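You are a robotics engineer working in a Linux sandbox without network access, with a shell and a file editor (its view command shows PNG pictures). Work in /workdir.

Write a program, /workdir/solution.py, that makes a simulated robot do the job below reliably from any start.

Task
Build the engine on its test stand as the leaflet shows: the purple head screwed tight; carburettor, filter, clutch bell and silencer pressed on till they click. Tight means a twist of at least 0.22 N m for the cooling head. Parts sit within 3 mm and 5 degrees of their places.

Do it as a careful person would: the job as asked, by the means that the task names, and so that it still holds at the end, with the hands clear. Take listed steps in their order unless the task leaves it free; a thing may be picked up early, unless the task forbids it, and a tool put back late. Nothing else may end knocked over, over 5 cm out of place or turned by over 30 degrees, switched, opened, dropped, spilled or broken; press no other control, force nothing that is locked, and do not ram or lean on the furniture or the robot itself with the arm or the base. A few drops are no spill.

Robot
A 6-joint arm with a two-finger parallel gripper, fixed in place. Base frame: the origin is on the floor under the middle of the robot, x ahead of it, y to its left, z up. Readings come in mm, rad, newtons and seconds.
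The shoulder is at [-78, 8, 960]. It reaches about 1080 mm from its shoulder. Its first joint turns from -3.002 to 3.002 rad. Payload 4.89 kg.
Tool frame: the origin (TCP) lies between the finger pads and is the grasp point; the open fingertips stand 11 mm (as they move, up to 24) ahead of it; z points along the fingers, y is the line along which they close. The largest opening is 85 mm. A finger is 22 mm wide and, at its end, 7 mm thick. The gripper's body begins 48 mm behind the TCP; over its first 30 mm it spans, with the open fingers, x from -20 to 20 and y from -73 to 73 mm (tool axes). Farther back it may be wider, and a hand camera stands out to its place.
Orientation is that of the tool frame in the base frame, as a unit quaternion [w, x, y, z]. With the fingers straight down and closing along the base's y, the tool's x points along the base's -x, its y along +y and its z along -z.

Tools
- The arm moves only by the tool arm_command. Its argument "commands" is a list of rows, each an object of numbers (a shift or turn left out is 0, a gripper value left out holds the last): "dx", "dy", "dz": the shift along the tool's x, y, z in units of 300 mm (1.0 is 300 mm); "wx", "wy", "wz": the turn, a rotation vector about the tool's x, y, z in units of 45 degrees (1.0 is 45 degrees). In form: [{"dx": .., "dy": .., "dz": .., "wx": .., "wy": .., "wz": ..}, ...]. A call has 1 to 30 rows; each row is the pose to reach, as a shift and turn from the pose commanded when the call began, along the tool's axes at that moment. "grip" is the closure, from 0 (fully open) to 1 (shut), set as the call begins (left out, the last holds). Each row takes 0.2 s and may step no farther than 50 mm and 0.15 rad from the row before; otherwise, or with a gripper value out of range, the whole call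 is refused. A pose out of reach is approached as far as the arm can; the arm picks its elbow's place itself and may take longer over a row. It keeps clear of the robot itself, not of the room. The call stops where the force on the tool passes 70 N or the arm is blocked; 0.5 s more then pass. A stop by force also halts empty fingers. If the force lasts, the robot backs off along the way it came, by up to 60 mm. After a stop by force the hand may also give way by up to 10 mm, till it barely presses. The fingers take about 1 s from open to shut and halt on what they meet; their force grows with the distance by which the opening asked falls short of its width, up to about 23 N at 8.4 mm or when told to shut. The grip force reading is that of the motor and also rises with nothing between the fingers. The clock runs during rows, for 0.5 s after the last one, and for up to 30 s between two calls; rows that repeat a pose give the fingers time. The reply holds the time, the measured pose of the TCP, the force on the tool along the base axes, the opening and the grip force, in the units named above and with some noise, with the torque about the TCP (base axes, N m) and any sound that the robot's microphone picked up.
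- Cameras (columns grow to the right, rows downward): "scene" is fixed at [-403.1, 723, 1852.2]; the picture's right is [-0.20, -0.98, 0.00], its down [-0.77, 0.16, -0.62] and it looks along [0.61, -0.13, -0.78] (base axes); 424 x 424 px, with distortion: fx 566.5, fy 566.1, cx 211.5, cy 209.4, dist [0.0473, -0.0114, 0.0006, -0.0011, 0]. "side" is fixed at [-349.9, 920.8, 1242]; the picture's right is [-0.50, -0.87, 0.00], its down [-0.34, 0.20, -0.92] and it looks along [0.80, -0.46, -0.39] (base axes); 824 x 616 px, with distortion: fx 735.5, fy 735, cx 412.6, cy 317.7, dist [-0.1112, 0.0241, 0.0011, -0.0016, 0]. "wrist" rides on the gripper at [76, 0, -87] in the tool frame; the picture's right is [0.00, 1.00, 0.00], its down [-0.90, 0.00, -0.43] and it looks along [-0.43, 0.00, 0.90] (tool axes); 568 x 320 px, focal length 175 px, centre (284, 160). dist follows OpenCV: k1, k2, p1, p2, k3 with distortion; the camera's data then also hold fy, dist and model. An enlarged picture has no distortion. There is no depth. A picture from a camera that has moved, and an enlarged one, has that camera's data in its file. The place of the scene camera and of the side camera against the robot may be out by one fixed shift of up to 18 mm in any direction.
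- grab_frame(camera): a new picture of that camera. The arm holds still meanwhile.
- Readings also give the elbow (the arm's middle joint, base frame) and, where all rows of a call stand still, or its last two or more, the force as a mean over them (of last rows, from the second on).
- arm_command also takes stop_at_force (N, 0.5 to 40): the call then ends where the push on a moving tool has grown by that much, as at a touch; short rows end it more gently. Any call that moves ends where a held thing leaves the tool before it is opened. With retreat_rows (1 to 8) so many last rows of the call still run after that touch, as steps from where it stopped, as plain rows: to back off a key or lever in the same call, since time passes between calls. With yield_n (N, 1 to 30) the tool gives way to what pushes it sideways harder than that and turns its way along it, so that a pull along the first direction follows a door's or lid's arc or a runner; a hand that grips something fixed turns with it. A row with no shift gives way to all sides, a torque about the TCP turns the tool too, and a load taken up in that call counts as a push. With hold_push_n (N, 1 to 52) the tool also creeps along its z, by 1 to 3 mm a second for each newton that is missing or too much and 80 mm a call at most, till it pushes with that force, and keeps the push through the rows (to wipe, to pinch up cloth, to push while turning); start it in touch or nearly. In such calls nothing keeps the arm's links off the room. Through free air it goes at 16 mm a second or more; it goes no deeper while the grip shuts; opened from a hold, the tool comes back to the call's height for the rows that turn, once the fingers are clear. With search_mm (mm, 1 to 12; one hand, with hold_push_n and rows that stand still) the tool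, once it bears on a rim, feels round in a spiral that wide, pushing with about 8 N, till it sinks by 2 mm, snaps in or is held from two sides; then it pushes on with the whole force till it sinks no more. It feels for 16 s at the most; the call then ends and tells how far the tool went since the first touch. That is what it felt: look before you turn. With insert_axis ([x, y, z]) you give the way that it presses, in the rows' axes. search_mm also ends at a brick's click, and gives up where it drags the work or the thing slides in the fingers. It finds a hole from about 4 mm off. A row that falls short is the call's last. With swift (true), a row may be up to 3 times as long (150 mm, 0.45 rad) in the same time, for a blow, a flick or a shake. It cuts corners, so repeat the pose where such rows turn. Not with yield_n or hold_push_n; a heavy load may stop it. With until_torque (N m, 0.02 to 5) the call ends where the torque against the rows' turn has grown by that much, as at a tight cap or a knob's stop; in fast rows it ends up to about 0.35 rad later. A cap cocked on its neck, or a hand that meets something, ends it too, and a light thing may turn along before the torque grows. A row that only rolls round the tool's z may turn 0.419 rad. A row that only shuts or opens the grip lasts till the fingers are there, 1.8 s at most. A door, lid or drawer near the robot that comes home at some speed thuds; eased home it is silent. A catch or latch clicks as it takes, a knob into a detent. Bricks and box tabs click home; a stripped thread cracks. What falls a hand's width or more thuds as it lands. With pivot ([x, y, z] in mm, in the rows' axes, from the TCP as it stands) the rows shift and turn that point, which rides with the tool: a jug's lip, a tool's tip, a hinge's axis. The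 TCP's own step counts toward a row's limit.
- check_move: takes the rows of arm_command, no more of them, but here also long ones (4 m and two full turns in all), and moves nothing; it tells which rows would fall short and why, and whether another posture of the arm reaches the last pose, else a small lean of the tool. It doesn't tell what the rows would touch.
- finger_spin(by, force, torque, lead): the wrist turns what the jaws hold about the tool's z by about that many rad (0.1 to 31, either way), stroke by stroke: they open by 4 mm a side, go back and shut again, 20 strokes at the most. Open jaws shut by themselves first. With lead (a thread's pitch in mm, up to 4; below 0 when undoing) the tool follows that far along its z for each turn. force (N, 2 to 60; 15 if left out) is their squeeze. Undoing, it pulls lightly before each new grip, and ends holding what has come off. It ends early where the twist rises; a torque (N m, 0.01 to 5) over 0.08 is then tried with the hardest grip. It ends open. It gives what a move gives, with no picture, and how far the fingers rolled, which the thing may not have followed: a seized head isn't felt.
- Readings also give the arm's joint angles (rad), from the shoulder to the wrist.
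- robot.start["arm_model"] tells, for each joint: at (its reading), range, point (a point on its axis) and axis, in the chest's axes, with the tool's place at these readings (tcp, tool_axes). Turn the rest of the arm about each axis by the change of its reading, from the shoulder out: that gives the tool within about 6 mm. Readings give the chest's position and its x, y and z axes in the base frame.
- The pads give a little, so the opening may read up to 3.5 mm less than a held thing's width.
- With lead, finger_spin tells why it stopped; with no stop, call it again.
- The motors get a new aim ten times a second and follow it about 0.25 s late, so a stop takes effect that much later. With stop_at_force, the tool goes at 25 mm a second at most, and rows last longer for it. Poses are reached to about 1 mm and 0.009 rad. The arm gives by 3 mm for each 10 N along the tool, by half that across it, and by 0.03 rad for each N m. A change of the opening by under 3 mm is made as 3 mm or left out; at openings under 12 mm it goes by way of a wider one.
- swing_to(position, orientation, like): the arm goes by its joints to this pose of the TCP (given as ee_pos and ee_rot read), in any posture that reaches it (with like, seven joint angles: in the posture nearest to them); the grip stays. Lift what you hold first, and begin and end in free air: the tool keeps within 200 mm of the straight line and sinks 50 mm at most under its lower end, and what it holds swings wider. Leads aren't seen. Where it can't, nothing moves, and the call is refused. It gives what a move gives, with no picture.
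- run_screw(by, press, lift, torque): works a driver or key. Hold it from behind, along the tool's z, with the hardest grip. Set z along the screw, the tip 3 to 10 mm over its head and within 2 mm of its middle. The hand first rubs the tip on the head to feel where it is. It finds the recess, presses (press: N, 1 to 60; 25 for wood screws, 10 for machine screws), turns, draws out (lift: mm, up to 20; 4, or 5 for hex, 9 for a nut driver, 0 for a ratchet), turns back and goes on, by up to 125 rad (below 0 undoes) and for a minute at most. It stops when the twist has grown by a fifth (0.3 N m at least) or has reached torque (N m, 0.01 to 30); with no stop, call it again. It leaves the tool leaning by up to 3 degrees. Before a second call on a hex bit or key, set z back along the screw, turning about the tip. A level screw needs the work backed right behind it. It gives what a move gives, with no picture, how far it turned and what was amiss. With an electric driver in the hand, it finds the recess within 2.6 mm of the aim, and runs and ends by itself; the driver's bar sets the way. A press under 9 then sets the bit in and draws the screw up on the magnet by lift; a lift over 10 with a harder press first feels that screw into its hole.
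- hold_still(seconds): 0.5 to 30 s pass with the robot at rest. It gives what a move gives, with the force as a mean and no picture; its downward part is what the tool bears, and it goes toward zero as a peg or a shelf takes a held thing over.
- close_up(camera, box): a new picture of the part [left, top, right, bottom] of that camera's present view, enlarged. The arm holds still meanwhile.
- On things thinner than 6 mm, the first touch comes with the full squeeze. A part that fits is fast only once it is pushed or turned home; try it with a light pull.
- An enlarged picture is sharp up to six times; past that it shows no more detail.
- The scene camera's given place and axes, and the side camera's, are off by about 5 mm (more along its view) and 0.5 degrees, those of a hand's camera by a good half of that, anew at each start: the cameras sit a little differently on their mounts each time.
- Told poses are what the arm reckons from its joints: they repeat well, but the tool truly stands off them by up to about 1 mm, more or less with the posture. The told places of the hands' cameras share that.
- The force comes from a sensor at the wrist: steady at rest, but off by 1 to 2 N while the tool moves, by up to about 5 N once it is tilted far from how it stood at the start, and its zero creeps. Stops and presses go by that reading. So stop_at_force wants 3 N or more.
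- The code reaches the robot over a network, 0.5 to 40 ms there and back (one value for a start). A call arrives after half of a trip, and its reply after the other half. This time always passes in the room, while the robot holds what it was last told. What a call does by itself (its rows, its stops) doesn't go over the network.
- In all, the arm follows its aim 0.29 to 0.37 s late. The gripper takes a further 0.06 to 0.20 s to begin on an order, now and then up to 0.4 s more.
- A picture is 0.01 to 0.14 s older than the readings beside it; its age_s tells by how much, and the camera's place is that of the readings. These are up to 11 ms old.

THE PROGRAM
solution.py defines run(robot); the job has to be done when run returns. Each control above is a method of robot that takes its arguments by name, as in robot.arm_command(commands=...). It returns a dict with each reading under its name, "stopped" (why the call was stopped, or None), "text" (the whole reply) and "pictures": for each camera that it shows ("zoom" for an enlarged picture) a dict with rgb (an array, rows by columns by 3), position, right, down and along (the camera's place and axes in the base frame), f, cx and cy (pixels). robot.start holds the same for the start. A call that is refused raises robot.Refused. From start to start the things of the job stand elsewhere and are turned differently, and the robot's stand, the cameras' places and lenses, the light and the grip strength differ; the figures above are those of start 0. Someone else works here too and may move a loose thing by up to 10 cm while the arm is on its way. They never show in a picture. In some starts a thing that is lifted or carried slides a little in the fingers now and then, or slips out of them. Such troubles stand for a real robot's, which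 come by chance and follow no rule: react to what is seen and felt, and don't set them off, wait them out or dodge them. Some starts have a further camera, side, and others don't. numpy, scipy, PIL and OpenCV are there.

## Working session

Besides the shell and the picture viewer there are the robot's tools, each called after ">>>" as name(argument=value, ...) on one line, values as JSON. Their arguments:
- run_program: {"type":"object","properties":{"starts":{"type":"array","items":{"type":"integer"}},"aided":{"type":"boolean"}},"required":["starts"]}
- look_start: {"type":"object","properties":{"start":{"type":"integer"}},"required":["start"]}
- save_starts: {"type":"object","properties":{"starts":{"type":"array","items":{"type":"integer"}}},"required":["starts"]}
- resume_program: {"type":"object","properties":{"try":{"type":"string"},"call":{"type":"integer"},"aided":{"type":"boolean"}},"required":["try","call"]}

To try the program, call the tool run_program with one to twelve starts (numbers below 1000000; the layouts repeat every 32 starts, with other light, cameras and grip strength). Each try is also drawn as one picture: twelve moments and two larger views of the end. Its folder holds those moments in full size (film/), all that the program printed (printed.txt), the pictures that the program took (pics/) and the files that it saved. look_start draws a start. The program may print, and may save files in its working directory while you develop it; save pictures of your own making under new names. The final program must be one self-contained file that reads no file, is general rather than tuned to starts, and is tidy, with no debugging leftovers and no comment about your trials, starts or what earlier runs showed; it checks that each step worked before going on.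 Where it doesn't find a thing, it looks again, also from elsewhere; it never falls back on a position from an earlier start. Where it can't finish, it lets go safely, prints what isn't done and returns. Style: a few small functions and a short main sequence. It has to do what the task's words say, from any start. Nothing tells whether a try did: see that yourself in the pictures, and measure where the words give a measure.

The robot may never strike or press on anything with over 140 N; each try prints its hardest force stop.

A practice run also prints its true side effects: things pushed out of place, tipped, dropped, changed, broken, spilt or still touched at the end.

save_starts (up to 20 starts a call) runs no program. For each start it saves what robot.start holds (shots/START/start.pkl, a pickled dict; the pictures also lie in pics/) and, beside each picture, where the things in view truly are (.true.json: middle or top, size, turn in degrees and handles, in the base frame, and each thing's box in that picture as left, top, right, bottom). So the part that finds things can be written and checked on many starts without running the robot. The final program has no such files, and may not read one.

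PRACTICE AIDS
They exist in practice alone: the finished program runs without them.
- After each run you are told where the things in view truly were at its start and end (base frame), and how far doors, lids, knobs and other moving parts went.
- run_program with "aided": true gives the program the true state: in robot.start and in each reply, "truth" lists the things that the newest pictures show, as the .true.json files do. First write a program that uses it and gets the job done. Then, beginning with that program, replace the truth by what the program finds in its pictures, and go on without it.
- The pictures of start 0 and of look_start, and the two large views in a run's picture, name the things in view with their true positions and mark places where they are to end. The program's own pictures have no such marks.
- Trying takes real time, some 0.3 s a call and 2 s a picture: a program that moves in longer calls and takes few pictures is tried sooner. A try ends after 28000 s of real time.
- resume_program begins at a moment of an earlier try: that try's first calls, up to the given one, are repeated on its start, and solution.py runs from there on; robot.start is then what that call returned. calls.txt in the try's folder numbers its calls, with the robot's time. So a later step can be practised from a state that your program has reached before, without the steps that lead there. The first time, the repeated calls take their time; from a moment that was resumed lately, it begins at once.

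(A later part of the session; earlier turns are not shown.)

```bash
cd /workdir && cat mk.sh && cat src/a_geom.py src/b_things.py
```

```text
#!/bin/bash
cd /workdir; cat src/[a-e]_*.py > main.py; cat main.py "$@" > solution.py; python3 -c "import solution"
"""Builds the model engine on its test stand, in the order of the leaflet.

Things are found by fitting simple solid models to pictures of the hand camera.
Lengths are in mm, angles in degrees, and a pose is a 4 x 4 matrix.
"""
from dataclasses import dataclass
from functools import cached_property
from itertools import product

import cv2
import numpy as np
from numpy.linalg import inv, norm
from scipy.spatial.transform import Rotation


# ---------------------------------------------------------------- poses

def pose_of(vector):
    """The pose with the shift vector[:3] and the rotation vector vector[3:]."""
    pose = np.eye(4)
    pose[:3, 3] = vector[:3]
    pose[:3, :3] = Rotation.from_rotvec(vector[3:], degrees=True).as_matrix()
    return pose


def vector_of(pose):
    return np.r_[pose[:3, 3], Rotation.from_matrix(pose[:3, :3]).as_rotvec(degrees=True)]


def shift(x=0, y=0, z=0):
    return pose_of([x, y, z, 0, 0, 0])


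def turn(x=0, y=0, z=0):
    return pose_of([0, 0, 0, x, y, z])


def moved(pose, points):
    return points @ pose[:3, :3].T + pose[:3, 3]


def placed(pose, position):
    """The same orientation at another position."""
    return shift(*(position - pose[:3, 3])) @ pose


def unit(vectors):
    return vectors / np.maximum(norm(vectors, axis=-1, keepdims=True), 1e-9)


def bearing(vector):
    return np.degrees(np.arctan2(vector[1], vector[0]))


def angle_between(a, b):
    return np.degrees(np.arccos(np.clip(a @ b, -1, 1)))


def wrapped(angle, period=360):
    return (angle + period / 2) % period - period / 2


# ---------------------------------------------------------------- solids

class Solid:
    """A simple body, or a hole in one. One that is not `edged` only hides things."""

    def __init__(self, paint, bevel=0.0, place=np.eye(4), hole=False, edged=True):
        self.paint, self.bevel, self.hole, self.edged = paint, bevel, hole, edged
        self.place, self.to_own = place, inv(place)

    def outline(self, eye):
        """Points and directions of the edges that an eye would see, hidden ones included."""
        eye = moved(self.to_own, eye)
        points, one, other = self.creases
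        sight = eye - points
        facing = [np.abs((face * sight).sum(1, keepdims=True)) for face in (one, other)]
        points = points + self.bevel * (unit(facing[1] * one + facing[0] * other) - one - other)
        points, directions = map(np.vstack, zip((points, np.cross(one, other)), *self.flanks(eye)))
        return moved(self.place, points), directions @ self.place[:3, :3].T

    def flanks(self, eye):
        return []


class Block(Solid):
    def __init__(self, low, high, paint, **options):
        super().__init__(paint, **options)
        self.low, self.high = np.array(low), np.array(high)
        size, rows = self.high - self.low, []
        for axis, a, b in product(range(3), (0, 1), (0, 1)):
            for share in np.linspace(0, 1, int(size[axis] / 1.5) + 1)[1:-1]:
                rows.append([self.low + size * np.roll([share, a, b], axis),
                             np.roll([0, 2 * a - 1, 0], axis), np.roll([0, 0, 2 * b - 1], axis)])
        self.creases = np.transpose(rows, (1, 0, 2))

    def contains(self, points, margin):
        points = moved(self.to_own, points)
        return ((points > self.low + margin) & (points < self.high - margin)).all(-1)


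class Drum(Solid):
    """A cylinder or cone along z; `rims` lists the ends (0, 1) that show as an edge."""

    def __init__(self, ends, radius, paint, rims=(0, 1), **options):
        super().__init__(paint, **options)
        self.ends, self.radii = np.array(ends), np.ones(2) * radius
        rows = []
        for end in rims:
            for angle in np.linspace(0, 2 * np.pi, int(5 * self.radii[end]) + 4, endpoint=False):
                outward = np.array([np.cos(angle), np.sin(angle), 0])
                rows.append([outward * self.radii[end] + [0, 0, self.ends[end]],
                             outward, [0, 0, 2 * end - 1]])
        self.creases = np.reshape(rows, (-1, 3, 3)).transpose(1, 0, 2)

    def contains(self, points, margin):
        x, y, z = np.moveaxis(moved(self.to_own, points), -1, 0)
        return ((z > self.ends[0] + margin) & (z < self.ends[1] - margin)
                & (np.hypot(x, y) < np.interp(z, self.ends, self.radii) - margin))

    def flanks(self, eye):
        length = self.ends[1] - self.ends[0]
        slope = (self.radii[1] - self.radii[0]) / length
        cosine = (self.radii[0] + slope * (eye[2] - self.ends[0])) / max(norm(eye[:2]), 1e-9)
        for side in (-1, 1) if abs(cosine) < 1 else ():
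            angle = np.arctan2(eye[1], eye[0]) + side * np.arccos(cosine)
            a, b = np.c_[self.radii * np.cos(angle), self.radii * np.sin(angle), self.ends]
            points = np.linspace(a, b, int(length / 1.2) + 1)[1:-1]
            yield points, np.tile(unit(b - a), (len(points), 1))


def filled(shape, points, margin=0.0):
    """For each point, the index of the solid of the shape that fills it, or -1."""
    index = np.full(points.shape[:-1], -1)
    for i, solid in enumerate(shape):
        index[solid.contains(points, -margin if solid.hole else margin + 0.45 * solid.bevel)] = (
            -1 if solid.hole else i)
    return index


def in_sight(points, eye, bodies):
    """Which points no (shape, pose) of the bodies hides from the eye."""
    steps = np.r_[0:6:0.75, 6:30:2, 30:130:5]
    rays = points[:, None] + unit(eye - points)[:, None] * steps[:, None]
    return np.all([(filled(shape, moved(inv(pose), rays), 0.15) < 0).all(1)
                   for shape, pose in bodies], axis=0)


# ---------------------------------------------------------------- the hand and the things

DOWN = turn(y=180)      # fingers down, camera on the near side
BENCH_GUESS = 740       # height of a workbench; measured once the stand is found
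PLAY = 14               # how much wider than a part the fingers open

# Redness, yellowness and brightness against the bench's wood: means, then spreads.
PAINTS = {
    "wood": ((0.01, 0.02, -0.25), (0.13, 0.18, 0.8)),
    "slate": ((-0.17, -0.3, -1.0), (0.17, 0.22, 0.8)),
    "black": ((-0.06, -0.15, -1.75), (0.25, 0.35, 0.75)),
    "white": ((-0.1, -0.15, 0.05), (0.12, 0.18, 0.7)),
    "steel": ((-0.08, -0.13, -0.4), (0.2, 0.3, 1.3)),
    "silver": ((-0.12, -0.2, -0.1), (0.11, 0.17, 0.8)),
    "brass": ((0.15, 0.55, -0.5), (0.17, 0.3, 0.9)),
    "yellow": ((0.12, 0.9, -0.25), (0.18, 0.42, 0.8)),
    "copper": ((0.34, 0.28, -0.45), (0.16, 0.22, 0.8)),
    "green": ((-0.75, 0.2, -0.55), (0.38, 0.3, 0.8)),
    "purple": ((0.4, -1.0, -0.8), (0.3, 0.5, 1.2)),
    "red": ((1.08, 0.12, -0.55), (0.45, 0.4, 1.0)),
}


def fingertip(gap):
    """How far the fingertips stand ahead of the TCP at this opening."""
    return np.interp(gap, [17, 34, 51, 68, 85], [24.3, 23.2, 21, 16.8, 11])


def hand_shape(gap):
    side, tip = gap / 2, fingertip(gap)
    finger = [((-11, side, tip - 38), (11, side + 7, tip)),
              ((-8, side + 5, tip - 38), (8, side + 16, tip - 6)),
              ((-14, side + 2, tip - 55), (14, side + 31, tip - 32)),
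              ((-20, side / 2 + 5, -95), (20, side / 2 + 52, tip - 52))]
    return [*(Block(*box, "black", place=turn(z=way)) for box in finger for way in (0, 180)),
            Drum((-200, -75), 39, "black"), Block((40, -22, -125), (106, 22, -77), "black")]


@dataclass(eq=False)
class Grip:
    """A way to hold a part: at `height` on its axis, which the fingertips pass by `past`."""
    width: float
    height: float
    past: float
    lean: float = 0         # of the hand, from the part's axis
    spin: float = 0         # of the hand, about the part's axis

    @cached_property
    def pose(self):
        """The tool's pose in the part's frame."""
        return (turn(z=self.spin) @ shift(z=self.height) @ turn(y=self.lean)
                @ shift(z=fingertip(self.width) - self.past) @ DOWN)


@dataclass(eq=False)
class Thing:
    name: str
    shape: list
    centre: np.ndarray
    radius: float           # of a ball round the centre that takes it in
    telling: tuple          # the paints by which it is sought
    rests: list             # (attitude, height of the centre) in which it may lie


@dataclass(eq=False)
class Part(Thing):
    """A part's origin is the middle of its leading end; it goes on along its own -z."""
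    grips: list
    twins: list             # the turns that leave it looking the same
    seat: np.ndarray        # its final pose on the stand
    depth: float            # its way from first touch to the seat
    joint: str              # "loose", "thread" or "click"
    standoff: float = 12    # from where it is offered to its first touch


def middle(length):
    return np.array([0, 0, length / 2])


def spins(step, span=360):
    return [turn(z=angle) for angle in range(0, span, step)]


def resting(height, tilt=0, step=360, span=360):
    return [(spin @ turn(y=-tilt), height) for spin in spins(step, span)]


def level(y, z, way):
    """A frame on the stand whose z runs level, along way * y, and whose x points up."""
    return shift(0, y, z) @ turn(z=-90 * way) @ turn(y=-90)


# The stand's frame lies on the bench under the cylinder: x away from the tray, z up.
STAND = Thing(
    "test stand",
    [Block((-41.25, -88.4, 1.2), (41.25, 68.5, 9.1), "slate", bevel=1),
     Block((-90, -68, 0), (-39, 2, 9.4), "slate", edged=False),
     Block((-38.45, 1.8, 8.1), (-29.3, 51.3, 9.1), "white"),
     Block((-26, -16, 8), (26, 16, 49), "slate", edged=False),
     Drum((-20, 20), 19, "steel", place=level(0, 50, 1), edged=False),
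     Drum((50, 86), 20, "steel", edged=False),
     Drum((80, 99.5), 16.9, "steel", bevel=1.5),
     Drum((10, 66.9), 11.4, "steel", bevel=1.5, place=level(0, 50.2, -1)),
     Drum((60, 97.3), 3.9, "steel", bevel=1, place=level(0, 50.2, -1)),
     Drum((55, 73.7), 9.3, "steel", rims=(1,), bevel=1, place=shift(y=-53)),
     Drum((10, 26.6), 9.8, "steel", bevel=0.8, place=level(0, 75.7, 1)),
     Drum((20, 37.15), 6.35, "black", bevel=0.8, place=level(0, 75.7, 1)),
     Block((-87, -65.35, 9.1), (-44.8, -1.4, 18.5), "white", bevel=0.5),
     Block((-83, -61.3, 9.1), (-48.8, -5.45, 18.5), "white", hole=True),
     Drum((68, 99.5), 11.75, "steel", rims=(1,), hole=True),
     Drum((63, 73.7), 6.4, "steel", rims=(1,), hole=True, place=shift(y=-53))],
    np.array([-10, -15, 10]), 100, ("slate",), resting(10, step=8))

TANK = Part(
    "fuel tank",
    [Block((-16.7, -27.4, 0), (16.7, 27.4, 38.5), "white", bevel=2.2),
     Drum((38.5, 44.2), 10.7, "green", bevel=0.6)],
    middle(44), 39, ("green", "white"), resting(22, step=10, span=180),
    grips=[Grip(34, 30, 8, spin=90), Grip(55.5, 30, 8)], twins=spins(180),
    seat=shift(-65.9, -33.4, 9.1), depth=9.4, joint="loose")
LINER = Part(
    "cylinder liner",
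    [Drum((0, 29), 11.35, "brass", rims=(0,), bevel=0.5), Drum((28.05, 30.4), 14.1, "brass", bevel=0.3),
     Drum((0, 30.4), 9.35, "brass", hole=True)],
    middle(30.4), 21, ("brass",), resting(15.2),
    grips=[Grip(28.5, 28, 2.5)], twins=spins(15),
    seat=shift(z=71.5), depth=27.5, joint="loose")
INSERT = Part(
    "glow plug insert",
    [Drum((0, 6), 9, "copper", rims=(0,), bevel=0.5), Drum((4.4, 8.75), 14.3, "copper", bevel=0.4),
     Drum((8, 15), 4.3, "steel", edged=False), Drum((14, 21), 1.15, "steel", rims=(1,))],
    middle(21), 18, ("copper",), resting(10.5),
    grips=[Grip(28.7, 6.5, 2.5)], twins=spins(15),
    seat=shift(z=97.6), depth=4.2, joint="loose")
HEAD = Part(
    "cooling head",
    [Drum((0, 20), 21.3, "purple", rims=(0,), bevel=0.5), Drum((19.3, 48.45), 25.25, "purple", bevel=0.4),
     Drum((0, 48.45), 6.7, "purple", rims=(1,), hole=True)],
    middle(48.4), 35, ("purple",), resting(24.2),
    grips=[Grip(51.5, 36, 9)], twins=spins(15),
    seat=shift(z=92.8), depth=4.2, joint="thread", standoff=28)
CARBURETTOR = Part(
    "carburettor",
    [Drum((0, 12), 6.25, "steel", rims=(0,), bevel=0.5),
     Drum((-16.7, 16.7), 3.4, "brass", bevel=0.5, place=level(0, 18.3, 1)),
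     Block((-8.8, -10.7, 10.8), (8.8, 10.7, 25.8), "black", bevel=1.8),
     Drum((24, 35.1), 6.85, "black", rims=(1,), bevel=1)],
    middle(35), 21, ("black",), resting(17.5, step=15, span=180),
    grips=[Grip(13.6, 30.5, 3.5, spin=spin) for spin in (0, -25, 25)], twins=spins(180),
    seat=shift(0, -53, 63.1) @ turn(z=90), depth=10.6, joint="click")
FILTER = Part(
    "air filter",
    [Drum((0, 11), 10.7, "black", rims=(0,), bevel=0.5), Drum((9.9, 12.5), 14.75, "black", bevel=0.5),
     Drum((12.5, 33.4), 14.1, "yellow"), Drum((33.4, 35), 14.75, "black", bevel=0.5)],
    middle(35), 23, ("black", "yellow"), resting(17.5),
    grips=[Grip(29.3, 24, 9)], twins=spins(15),
    seat=shift(0, -53, 90) @ turn(z=90), depth=9.4, joint="click")
FLYWHEEL = Part(
    "flywheel",
    [Drum((0, 11.75), 19.35, "red"), Drum((0, 11.75), 4, "red", hole=True)],
    middle(11.75), 20.5, ("red",), resting(22.5, 90, step=15, span=180),
    grips=[Grip(39.2, 7, 9, lean=65)], twins=[np.eye(4), shift(z=11.75) @ turn(x=180)],
    seat=level(-70.8, 50.2, -1), depth=27, joint="loose")
BELL = Part(
    "clutch bell",
    [Drum((0, 13.5), 16.55, "black", bevel=1), Drum((13.5, 22), 8.9, "steel", edged=False),
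     Drum((0, 22), 3.9, "black", hole=True)],
    middle(22), 20, ("black",), resting(19.7, 90, step=15),
    grips=[Grip(33.5, 14.5, 9, lean=65)], twins=[np.eye(4)],
    seat=level(-82.6, 50.2, -1), depth=16, joint="click")
SILENCER = Part(
    "silencer",
    [Drum((0, 15.3), 9.75, "silver", rims=(0,)), Drum((15.3, 27.2), (9.75, 13.7), "silver", rims=()),
     Drum((27.2, 77.5), 13.7, "silver", rims=()), Drum((77.5, 93.1), (13.7, 6), "silver", rims=(1,)),
     Drum((93.1, 103.4), 3.9, "silver", rims=(1,))],
    middle(103.4), 53, ("silver",), resting(16.7, 90, step=8),
    grips=[Grip(27.3, 46, 8, lean=90)], twins=[np.eye(4)],
    seat=level(26.9, 75.7, 1), depth=9.8, joint="click")

PARTS = [TANK, LINER, INSERT, HEAD, CARBURETTOR, FILTER, FLYWHEEL, BELL, SILENCER]
```

```bash
cd /workdir && cat src/c_vision.py src/d_arm.py
```

```text
# ---------------------------------------------------------------- pictures

class View:
    """A picture, its camera's pose, and the bodies known to stand in the way."""

    def __init__(self, picture, mount=np.eye(4), obstacles=()):
        axes = np.c_[picture["right"], picture["down"], picture["along"]]
        self.told = pose_of([*picture["position"], *Rotation.from_matrix(axes).as_rotvec(True)])
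        self.pose, self.obstacles = self.told @ mount, list(obstacles)
        self.focal, self.middle = picture["f"], np.array([picture["cx"], picture["cy"]]) - 0.5
        self.rgb = cv2.GaussianBlur(np.asarray(picture["rgb"], np.float32), (0, 0), 0.9)
        self.size = np.array(self.rgb.shape[1::-1])

    def pixels(self, points):
        points = moved(inv(self.pose), points)
        return points[..., :2] / np.maximum(points[..., 2:], 1) * self.focal + self.middle

    def rays(self, pixels):
        flat = (pixels - self.middle) / self.focal
        return unit(flat @ self.pose[:3, :2].T + self.pose[:3, 2])

    def on_level(self, pixel, height):
        ray, eye = self.rays(pixel), self.pose[:3, 3]
        return eye + ray * (height - eye[2]) / np.minimum(ray[..., 2:], -0.01)

    def scale(self, point):
        """Pixels per mm at the point."""
        return self.focal / max(moved(inv(self.pose), point)[2], 50)

    def shows(self, pixels):
        return ((pixels > 2) & (pixels < self.size - 3)).all(-1)

    @cached_property
    def tint(self):
        """Redness, yellowness and brightness of each pixel, against those of the bench's wood."""
        red, green, blue = np.moveaxis(np.log(self.rgb + 10), -1, 0)
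        tint = np.dstack([red - green, green - blue, np.log(self.rgb.max(-1) + 10)])
        wood = (red > green + 0.03) & (green > blue + 0.1) & (self.rgb[..., 1] > 60)
        return tint - np.median(tint[wood], axis=0) if wood.any() else tint

    @cached_property
    def edge_maps(self):
        """How clearly an edge runs through each pixel, for eight directions of its normal."""
        image = np.log(self.rgb + 25)
        across, down = (cv2.Sobel(image, -1, *order) / 8 for order in ((1, 0), (0, 1)))
        whole = np.sqrt((across ** 2 + down ** 2).sum(-1)) + 1e-6
        maps = [(norm(across * np.cos(a) + down * np.sin(a), axis=-1) / whole) ** 6
                * np.clip(whole / 0.06 - 0.2, 0, 1) for a in np.arange(8) * np.pi / 8]
        return np.array([cv2.GaussianBlur(m, (0, 0), 1.2) for m in maps], np.float32)


def sample(image, pixels):
    x, y = np.moveaxis(pixels.astype(np.float32), -1, 0)
    return cv2.remap(image, x, y, cv2.INTER_LINEAR, borderMode=cv2.BORDER_REPLICATE)


def likeness(tint, paint):
    mean, spread = np.float32(PAINTS[paint])
    return 1 / (1 + (((tint - mean) / spread) ** 2).sum(-1) ** 2)


def expected_edges(view, shape, pose):
    """The shape's visible edge points (in its own frame), their pixels and image normals."""
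    eye = view.pose[:3, 3]
    outlines = [solid.outline(moved(inv(pose), eye)) for solid in shape if solid.edged]
    points, directions = map(np.vstack, zip(*outlines))
    pixels = view.pixels(moved(pose, points))
    along = view.pixels(moved(pose, points + directions)) - pixels
    keep = view.shows(pixels) & (norm(along, axis=1) > 0.2 * view.scale(pose[:3, 3]))
    keep[keep] = in_sight(moved(pose, points[keep]), eye, [(shape, pose), *view.obstacles])
    return points[keep], pixels[keep], unit(along[keep, ::-1] * [1, -1])


def nearest_edges(view, pixels, normals, reach):
    """How far along its normal each pixel's likeliest edge lies, and how clear it is (0 to 1)."""
    if not len(pixels):
        return np.zeros(0), np.zeros(0)
    steps = np.arange(-reach - 1, reach + 1.1, 0.5)
    lines = pixels[:, None] + steps[:, None] * normals[:, None]
    sideways = normals[:, None, ::-1] * [1, -1]
    tones = np.mean([sample(view.rgb, lines + k * sideways) for k in (-2, 0, 2)], axis=0)
    slope = norm(tones[:, 2:] - tones[:, :-2], axis=2) / np.sqrt(tones.mean((1, 2)) + 20)[:, None]
    before, here, after = slope[:, :-2], slope[:, 1:-1], slope[:, 2:]
    peaks = here * (here >= before) * (here > after)
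    best = np.arange(len(pixels)), (peaks * np.exp(-2 * (steps[2:-2] / reach) ** 2)).argmax(1)
    fraction = (before - after)[best] / np.minimum((before - 2 * here + after)[best], -1e-6)
    return steps[2:-2][best[1]] + np.clip(fraction, -1, 1) / 4, np.clip(2 * peaks[best] - 0.3, 0, 1)


def adjust(sightings, spreads, reaches):
    """The unknowns, of the given prior spreads, that lay model edges best on picture edges.

    Each sighting is (view, shape, function from the unknowns to the shape's pose); edges are
    sought within each of the reaches (mm) in turn.
    """
    spreads = np.maximum(spreads, 1e-4)
    unknowns = np.zeros(len(spreads))
    for reach in reaches:
        equations = []
        for view, shape, pose_for in sightings:
            pose = pose_for(unknowns)
            points, pixels, normals = expected_edges(view, shape, pose)
            span = max(1.5, reach * view.scale(pose[:3, 3]))
            offsets, clarity = nearest_edges(view, pixels, normals, span)
            slopes = [((view.pixels(moved(pose_for(unknowns + step), points)) - pixels) * normals)
                      .sum(1) / 0.01 for step in 0.01 * np.eye(len(spreads))]
            equations.append((np.transpose(slopes), offsets, clarity, np.full(len(points), span)))
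        slopes, offsets, clarity, spans = map(np.concatenate, zip(*equations))
        change = np.zeros(len(spreads))
        for softness in (1, 0.7, 0.5, 0.4, 0.4):
            weights = clarity / (1 + ((offsets - slopes @ change) / (softness * spans)) ** 2) ** 2
            weighted = slopes.T * weights / spans ** 2
            change = np.linalg.solve(weighted @ slopes + np.diag(spreads ** -2),
                                     weighted @ offsets - unknowns / spreads ** 2)
        unknowns = unknowns + change
    return unknowns


def refine(view, shape, pose, axes, spreads, reaches=(2.5, 1.6, 1, 0.6, 0.4)):
    """The pose, shifted along and turned about the given axes till it fits the picture."""
    def pose_for(unknowns):
        return axes @ pose_of(unknowns) @ inv(axes) @ pose
    return pose_for(adjust([(view, shape, pose_for)], spreads, reaches))


def best_slide(view, shape, pose, reach):
    """The shift in pixels, of up to reach mm, that suits the shape's edges best, and its merit."""
    _, pixels, normals = expected_edges(view, shape, pose)
    if len(pixels) < 20:
        return np.zeros(2), 0.0
    span, sparse = int(reach * view.scale(pose[:3, 3])) + 1, len(pixels) // 200 + 1
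    steps = np.arange(-span, span + 1, span // 16 + 1)
    x, y = np.rint(pixels[::sparse].T).astype(int)[..., None, None]
    way = np.rint(bearing(normals[::sparse].T) / 22.5).astype(int)[:, None, None] % 8
    merit = view.edge_maps[way, np.clip(y + steps[:, None], 0, view.size[1] - 1),
                           np.clip(x + steps, 0, view.size[0] - 1)].mean(0)
    row, column = np.unravel_index(merit.argmax(), merit.shape)
    return steps[[column, row]], merit.max()


def edge_support(view, shape, pose):
    """The share of the shape's edges that the picture bears out."""
    _, pixels, normals = expected_edges(view, shape, pose)
    leeway = max(1.0, 0.3 * view.scale(pose[:3, 3]))
    offsets, clarity = nearest_edges(view, pixels, normals, 2.5 * leeway)
    return np.sum(np.minimum(2 * clarity, 1) * (np.abs(offsets) < leeway)) / max(len(pixels), 50)


def paints_seen(view, thing, pose):
    """For a grid of pixels on and around the thing, the paint expected and the tint seen."""
    eye, centre = view.pose[:3, 3], moved(pose, thing.centre)
    ticks = np.linspace(-1.1, 1.1, 28) * thing.radius
    pixels = view.pixels(centre) + np.array(list(product(ticks, ticks))) * view.scale(centre)
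    depths = norm(centre - eye) + np.linspace(-1, 1, 50) * thing.radius
    index = filled(thing.shape, moved(inv(pose), eye + view.rays(pixels)[:, None] * depths[:, None]))
    first = index[np.arange(len(index)), (index >= 0).argmax(1)]
    paints = np.array([solid.paint for solid in thing.shape] + ["wood"])[first]
    return paints, sample(view.tint, pixels[None])[0], view.shows(pixels)


def paint_support(view, thing, pose):
    """How well the colours of the thing, and of the wood around it, agree with the picture."""
    paints, tints, shown = paints_seen(view, thing, pose)
    names, counts = np.unique(paints, return_counts=True)
    shares = [np.mean((likeness(tints, name) * shown)[paints == name]) for name in names]
    return np.exp(np.average(np.log(np.add(shares, 0.02)), weights=np.minimum(counts, 30)))


def candidates(view, thing, bench_height, within, count):
    """The pixels where a paint of the thing is densest, among the places that are `within`."""
    grid = np.dstack(np.meshgrid(*map(np.arange, view.size)))
    scale = view.scale(view.on_level(view.size / 2, bench_height))
    paints = {solid.paint for solid in thing.shape if solid.paint in thing.telling}
    heat = np.max([likeness(view.tint, paint) for paint in paints], axis=0)
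    heat = cv2.GaussianBlur(heat, (0, 0), 0.35 * thing.radius * scale)
    heat -= 0.8 * cv2.blur(heat, (int(3.5 * thing.radius * scale) | 1,) * 2)
    heat *= within(view.on_level(grid, bench_height + thing.centre[2] / 2))
    for _ in range(count):
        _, peak, _, pixel = cv2.minMaxLoc(heat)
        if peak > 0.1:
            yield np.array(pixel)
        cv2.circle(heat, pixel, int(thing.radius * scale), 0, -1)


def detect(view, thing, bench_height, within, count=4):
    """The likeliest pose of the thing at rest on the bench, as (score, pose)."""
    found = [(0.0, None)]
    for pixel in candidates(view, thing, bench_height, within, count):
        trials = []
        for attitude, height in thing.rests:
            def resting(at):
                return shift(*view.on_level(at, bench_height + height)) @ attitude @ shift(*-thing.centre)
            slide, merit = best_slide(view, thing.shape, resting(pixel), 0.5 * thing.radius)
            trials.append((merit, resting(pixel + slide)))
        for _, pose in sorted(trials, key=lambda trial: -trial[0])[:4]:
            pose = refine(view, thing.shape, pose, shift(*moved(pose, thing.centre)),
                          (5, 5, 0, 0, 0, 10), thing.radius * np.array([0.12, 0.08, 0.05, 0.03, 0.02]))
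            score = edge_support(view, thing.shape, pose) * paint_support(view, thing, pose)
            found.append((score, pose))
    return max(found, key=lambda trial: trial[0])


# ---------------------------------------------------------------- the arm

class Trouble(Exception):
    """A step did not work out."""


class Arm:
    """Moves by absolute poses. `pose` is the tool's measured pose, `aim` the commanded one."""

    def __init__(self, robot):
        self.robot, self.sounds, self.mount = robot, [], np.eye(4)
        self.aim = np.eye(4)
        self.read(robot.start)
        self.aim = self.pose
        self.camera = View(robot.start["pictures"]["wrist"])
        self.camera.pose = inv(self.pose) @ self.camera.pose

    def read(self, reply):
        w, x, y, z = reply["ee_rot"]
        self.pose = pose_of([*reply["ee_pos"], *Rotation.from_quat([x, y, z, w]).as_rotvec(True)])
        self.gap, self.force = reply["finger_gap"], np.array(reply["ft_force"])
        self.sounds += [str(reply["heard"])] if reply.get("heard") else []
        slack = np.repeat([0.7, 0.3], 3)
        self.aim = self.pose @ pose_of(np.clip(vector_of(inv(self.pose) @ self.aim), -slack, slack))
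        return reply

    def command(self, steps, **options):
        units = np.repeat([300, 45], 3)
        rows = [dict(zip(("dx", "dy", "dz", "wx", "wy", "wz"), (step / units).tolist())) for step in steps]
        reply = self.robot.arm_command(commands=rows, **options)
        self.aim = self.aim @ pose_of(steps[-1])
        return self.read(reply)

    def stay(self, rows, **options):
        return self.command(np.zeros((rows, 6)), **options)

    def slide(self, goal, pace, settle=0, **options):
        """Goes straight toward the goal at `pace` mm a row; tells whether nothing stopped it."""
        while True:
            way = vector_of(inv(self.aim) @ goal)
            count = int(max(norm(way[:3]) / pace, norm(way[3:]) / min(pace, 8))) + 1
            shares = np.minimum(np.arange(1, count + settle + 1) / count, 1)[:30]
            if self.command(np.outer(shares, way), **options)["stopped"]:
                return False
            if count <= 30:
                return True

    def move(self, goal, pace=40, settle=2, **options):
        """A move through free air, which has to arrive."""
        self.slide(goal, pace, settle, **options)
        if norm(vector_of(inv(self.pose) @ goal)) > 6:
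            raise Trouble("the hand did not get where it was sent")

    def travel(self, goal, height):
        """Up to the height, across, and down; a wide turn goes the way that the wrist allows."""
        start, end = (placed(pose, [*pose[:2, 3], max(height, pose[2, 3])]) for pose in (self.aim, goal))
        twist = wrist_angle(end) - wrist_angle(start)
        halfway = placed(turn(z=twist / 2) @ start, (start[:3, 3] + end[:3, 3]) / 2)
        for stop in (start, halfway, end) if abs(twist) > 120 else (start, end):
            if min(norm(vector_of(inv(stop) @ other)) for other in (self.aim, goal)) > 1:
                self.move(stop, settle=0)
        self.move(goal)

    def open_to(self, gap):
        self.stay(1, grip=float(np.clip(1 - gap / 85, 0, 1)))

    def push(self, direction, force, rows, **options):
        axis = (self.aim[:3, :3].T @ direction).tolist()
        return self.stay(rows, hold_push_n=force, insert_axis=axis, **options)

    def ease(self):
        """Backs off by as much as the arm has given, so that it does not spring when it lets go."""
        for _ in range(4):
            if norm(self.force) > 4:
                give = self.aim[:3, :3].T @ self.force * [0.15, 0.15, 0.3]
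                self.command(np.tile([*give, 0, 0, 0], (2, 1)))

    def picture(self, box, obstacles=()):
        box = np.clip(box, 0, np.tile(self.camera.size, 2)).tolist()
        picture = self.robot.close_up(camera="wrist", box=box)["pictures"]["zoom"]
        return View(picture, self.mount, [(hand_shape(self.gap), self.pose), *obstacles])

    def look(self, point, radius, obstacles=()):
        """An enlarged view of what lies within the radius round the point."""
        point = moved(inv(self.pose), point)
        half = np.minimum(max(radius * self.camera.scale(point), 27) * np.array([1.775, 1]),
                          self.camera.size / 2)
        pixel = np.clip(self.camera.pixels(point), half, self.camera.size - half)
        return self.picture([*(pixel - half), *(pixel + half)], obstacles)


def heading(tool):
    """The bearing toward which the hand's camera looks."""
    return wrapped(bearing(tool[:, 1]) - 90)


def wrist_angle(tool):
    return wrapped(heading(tool) - bearing(tool[:, 3]))
```

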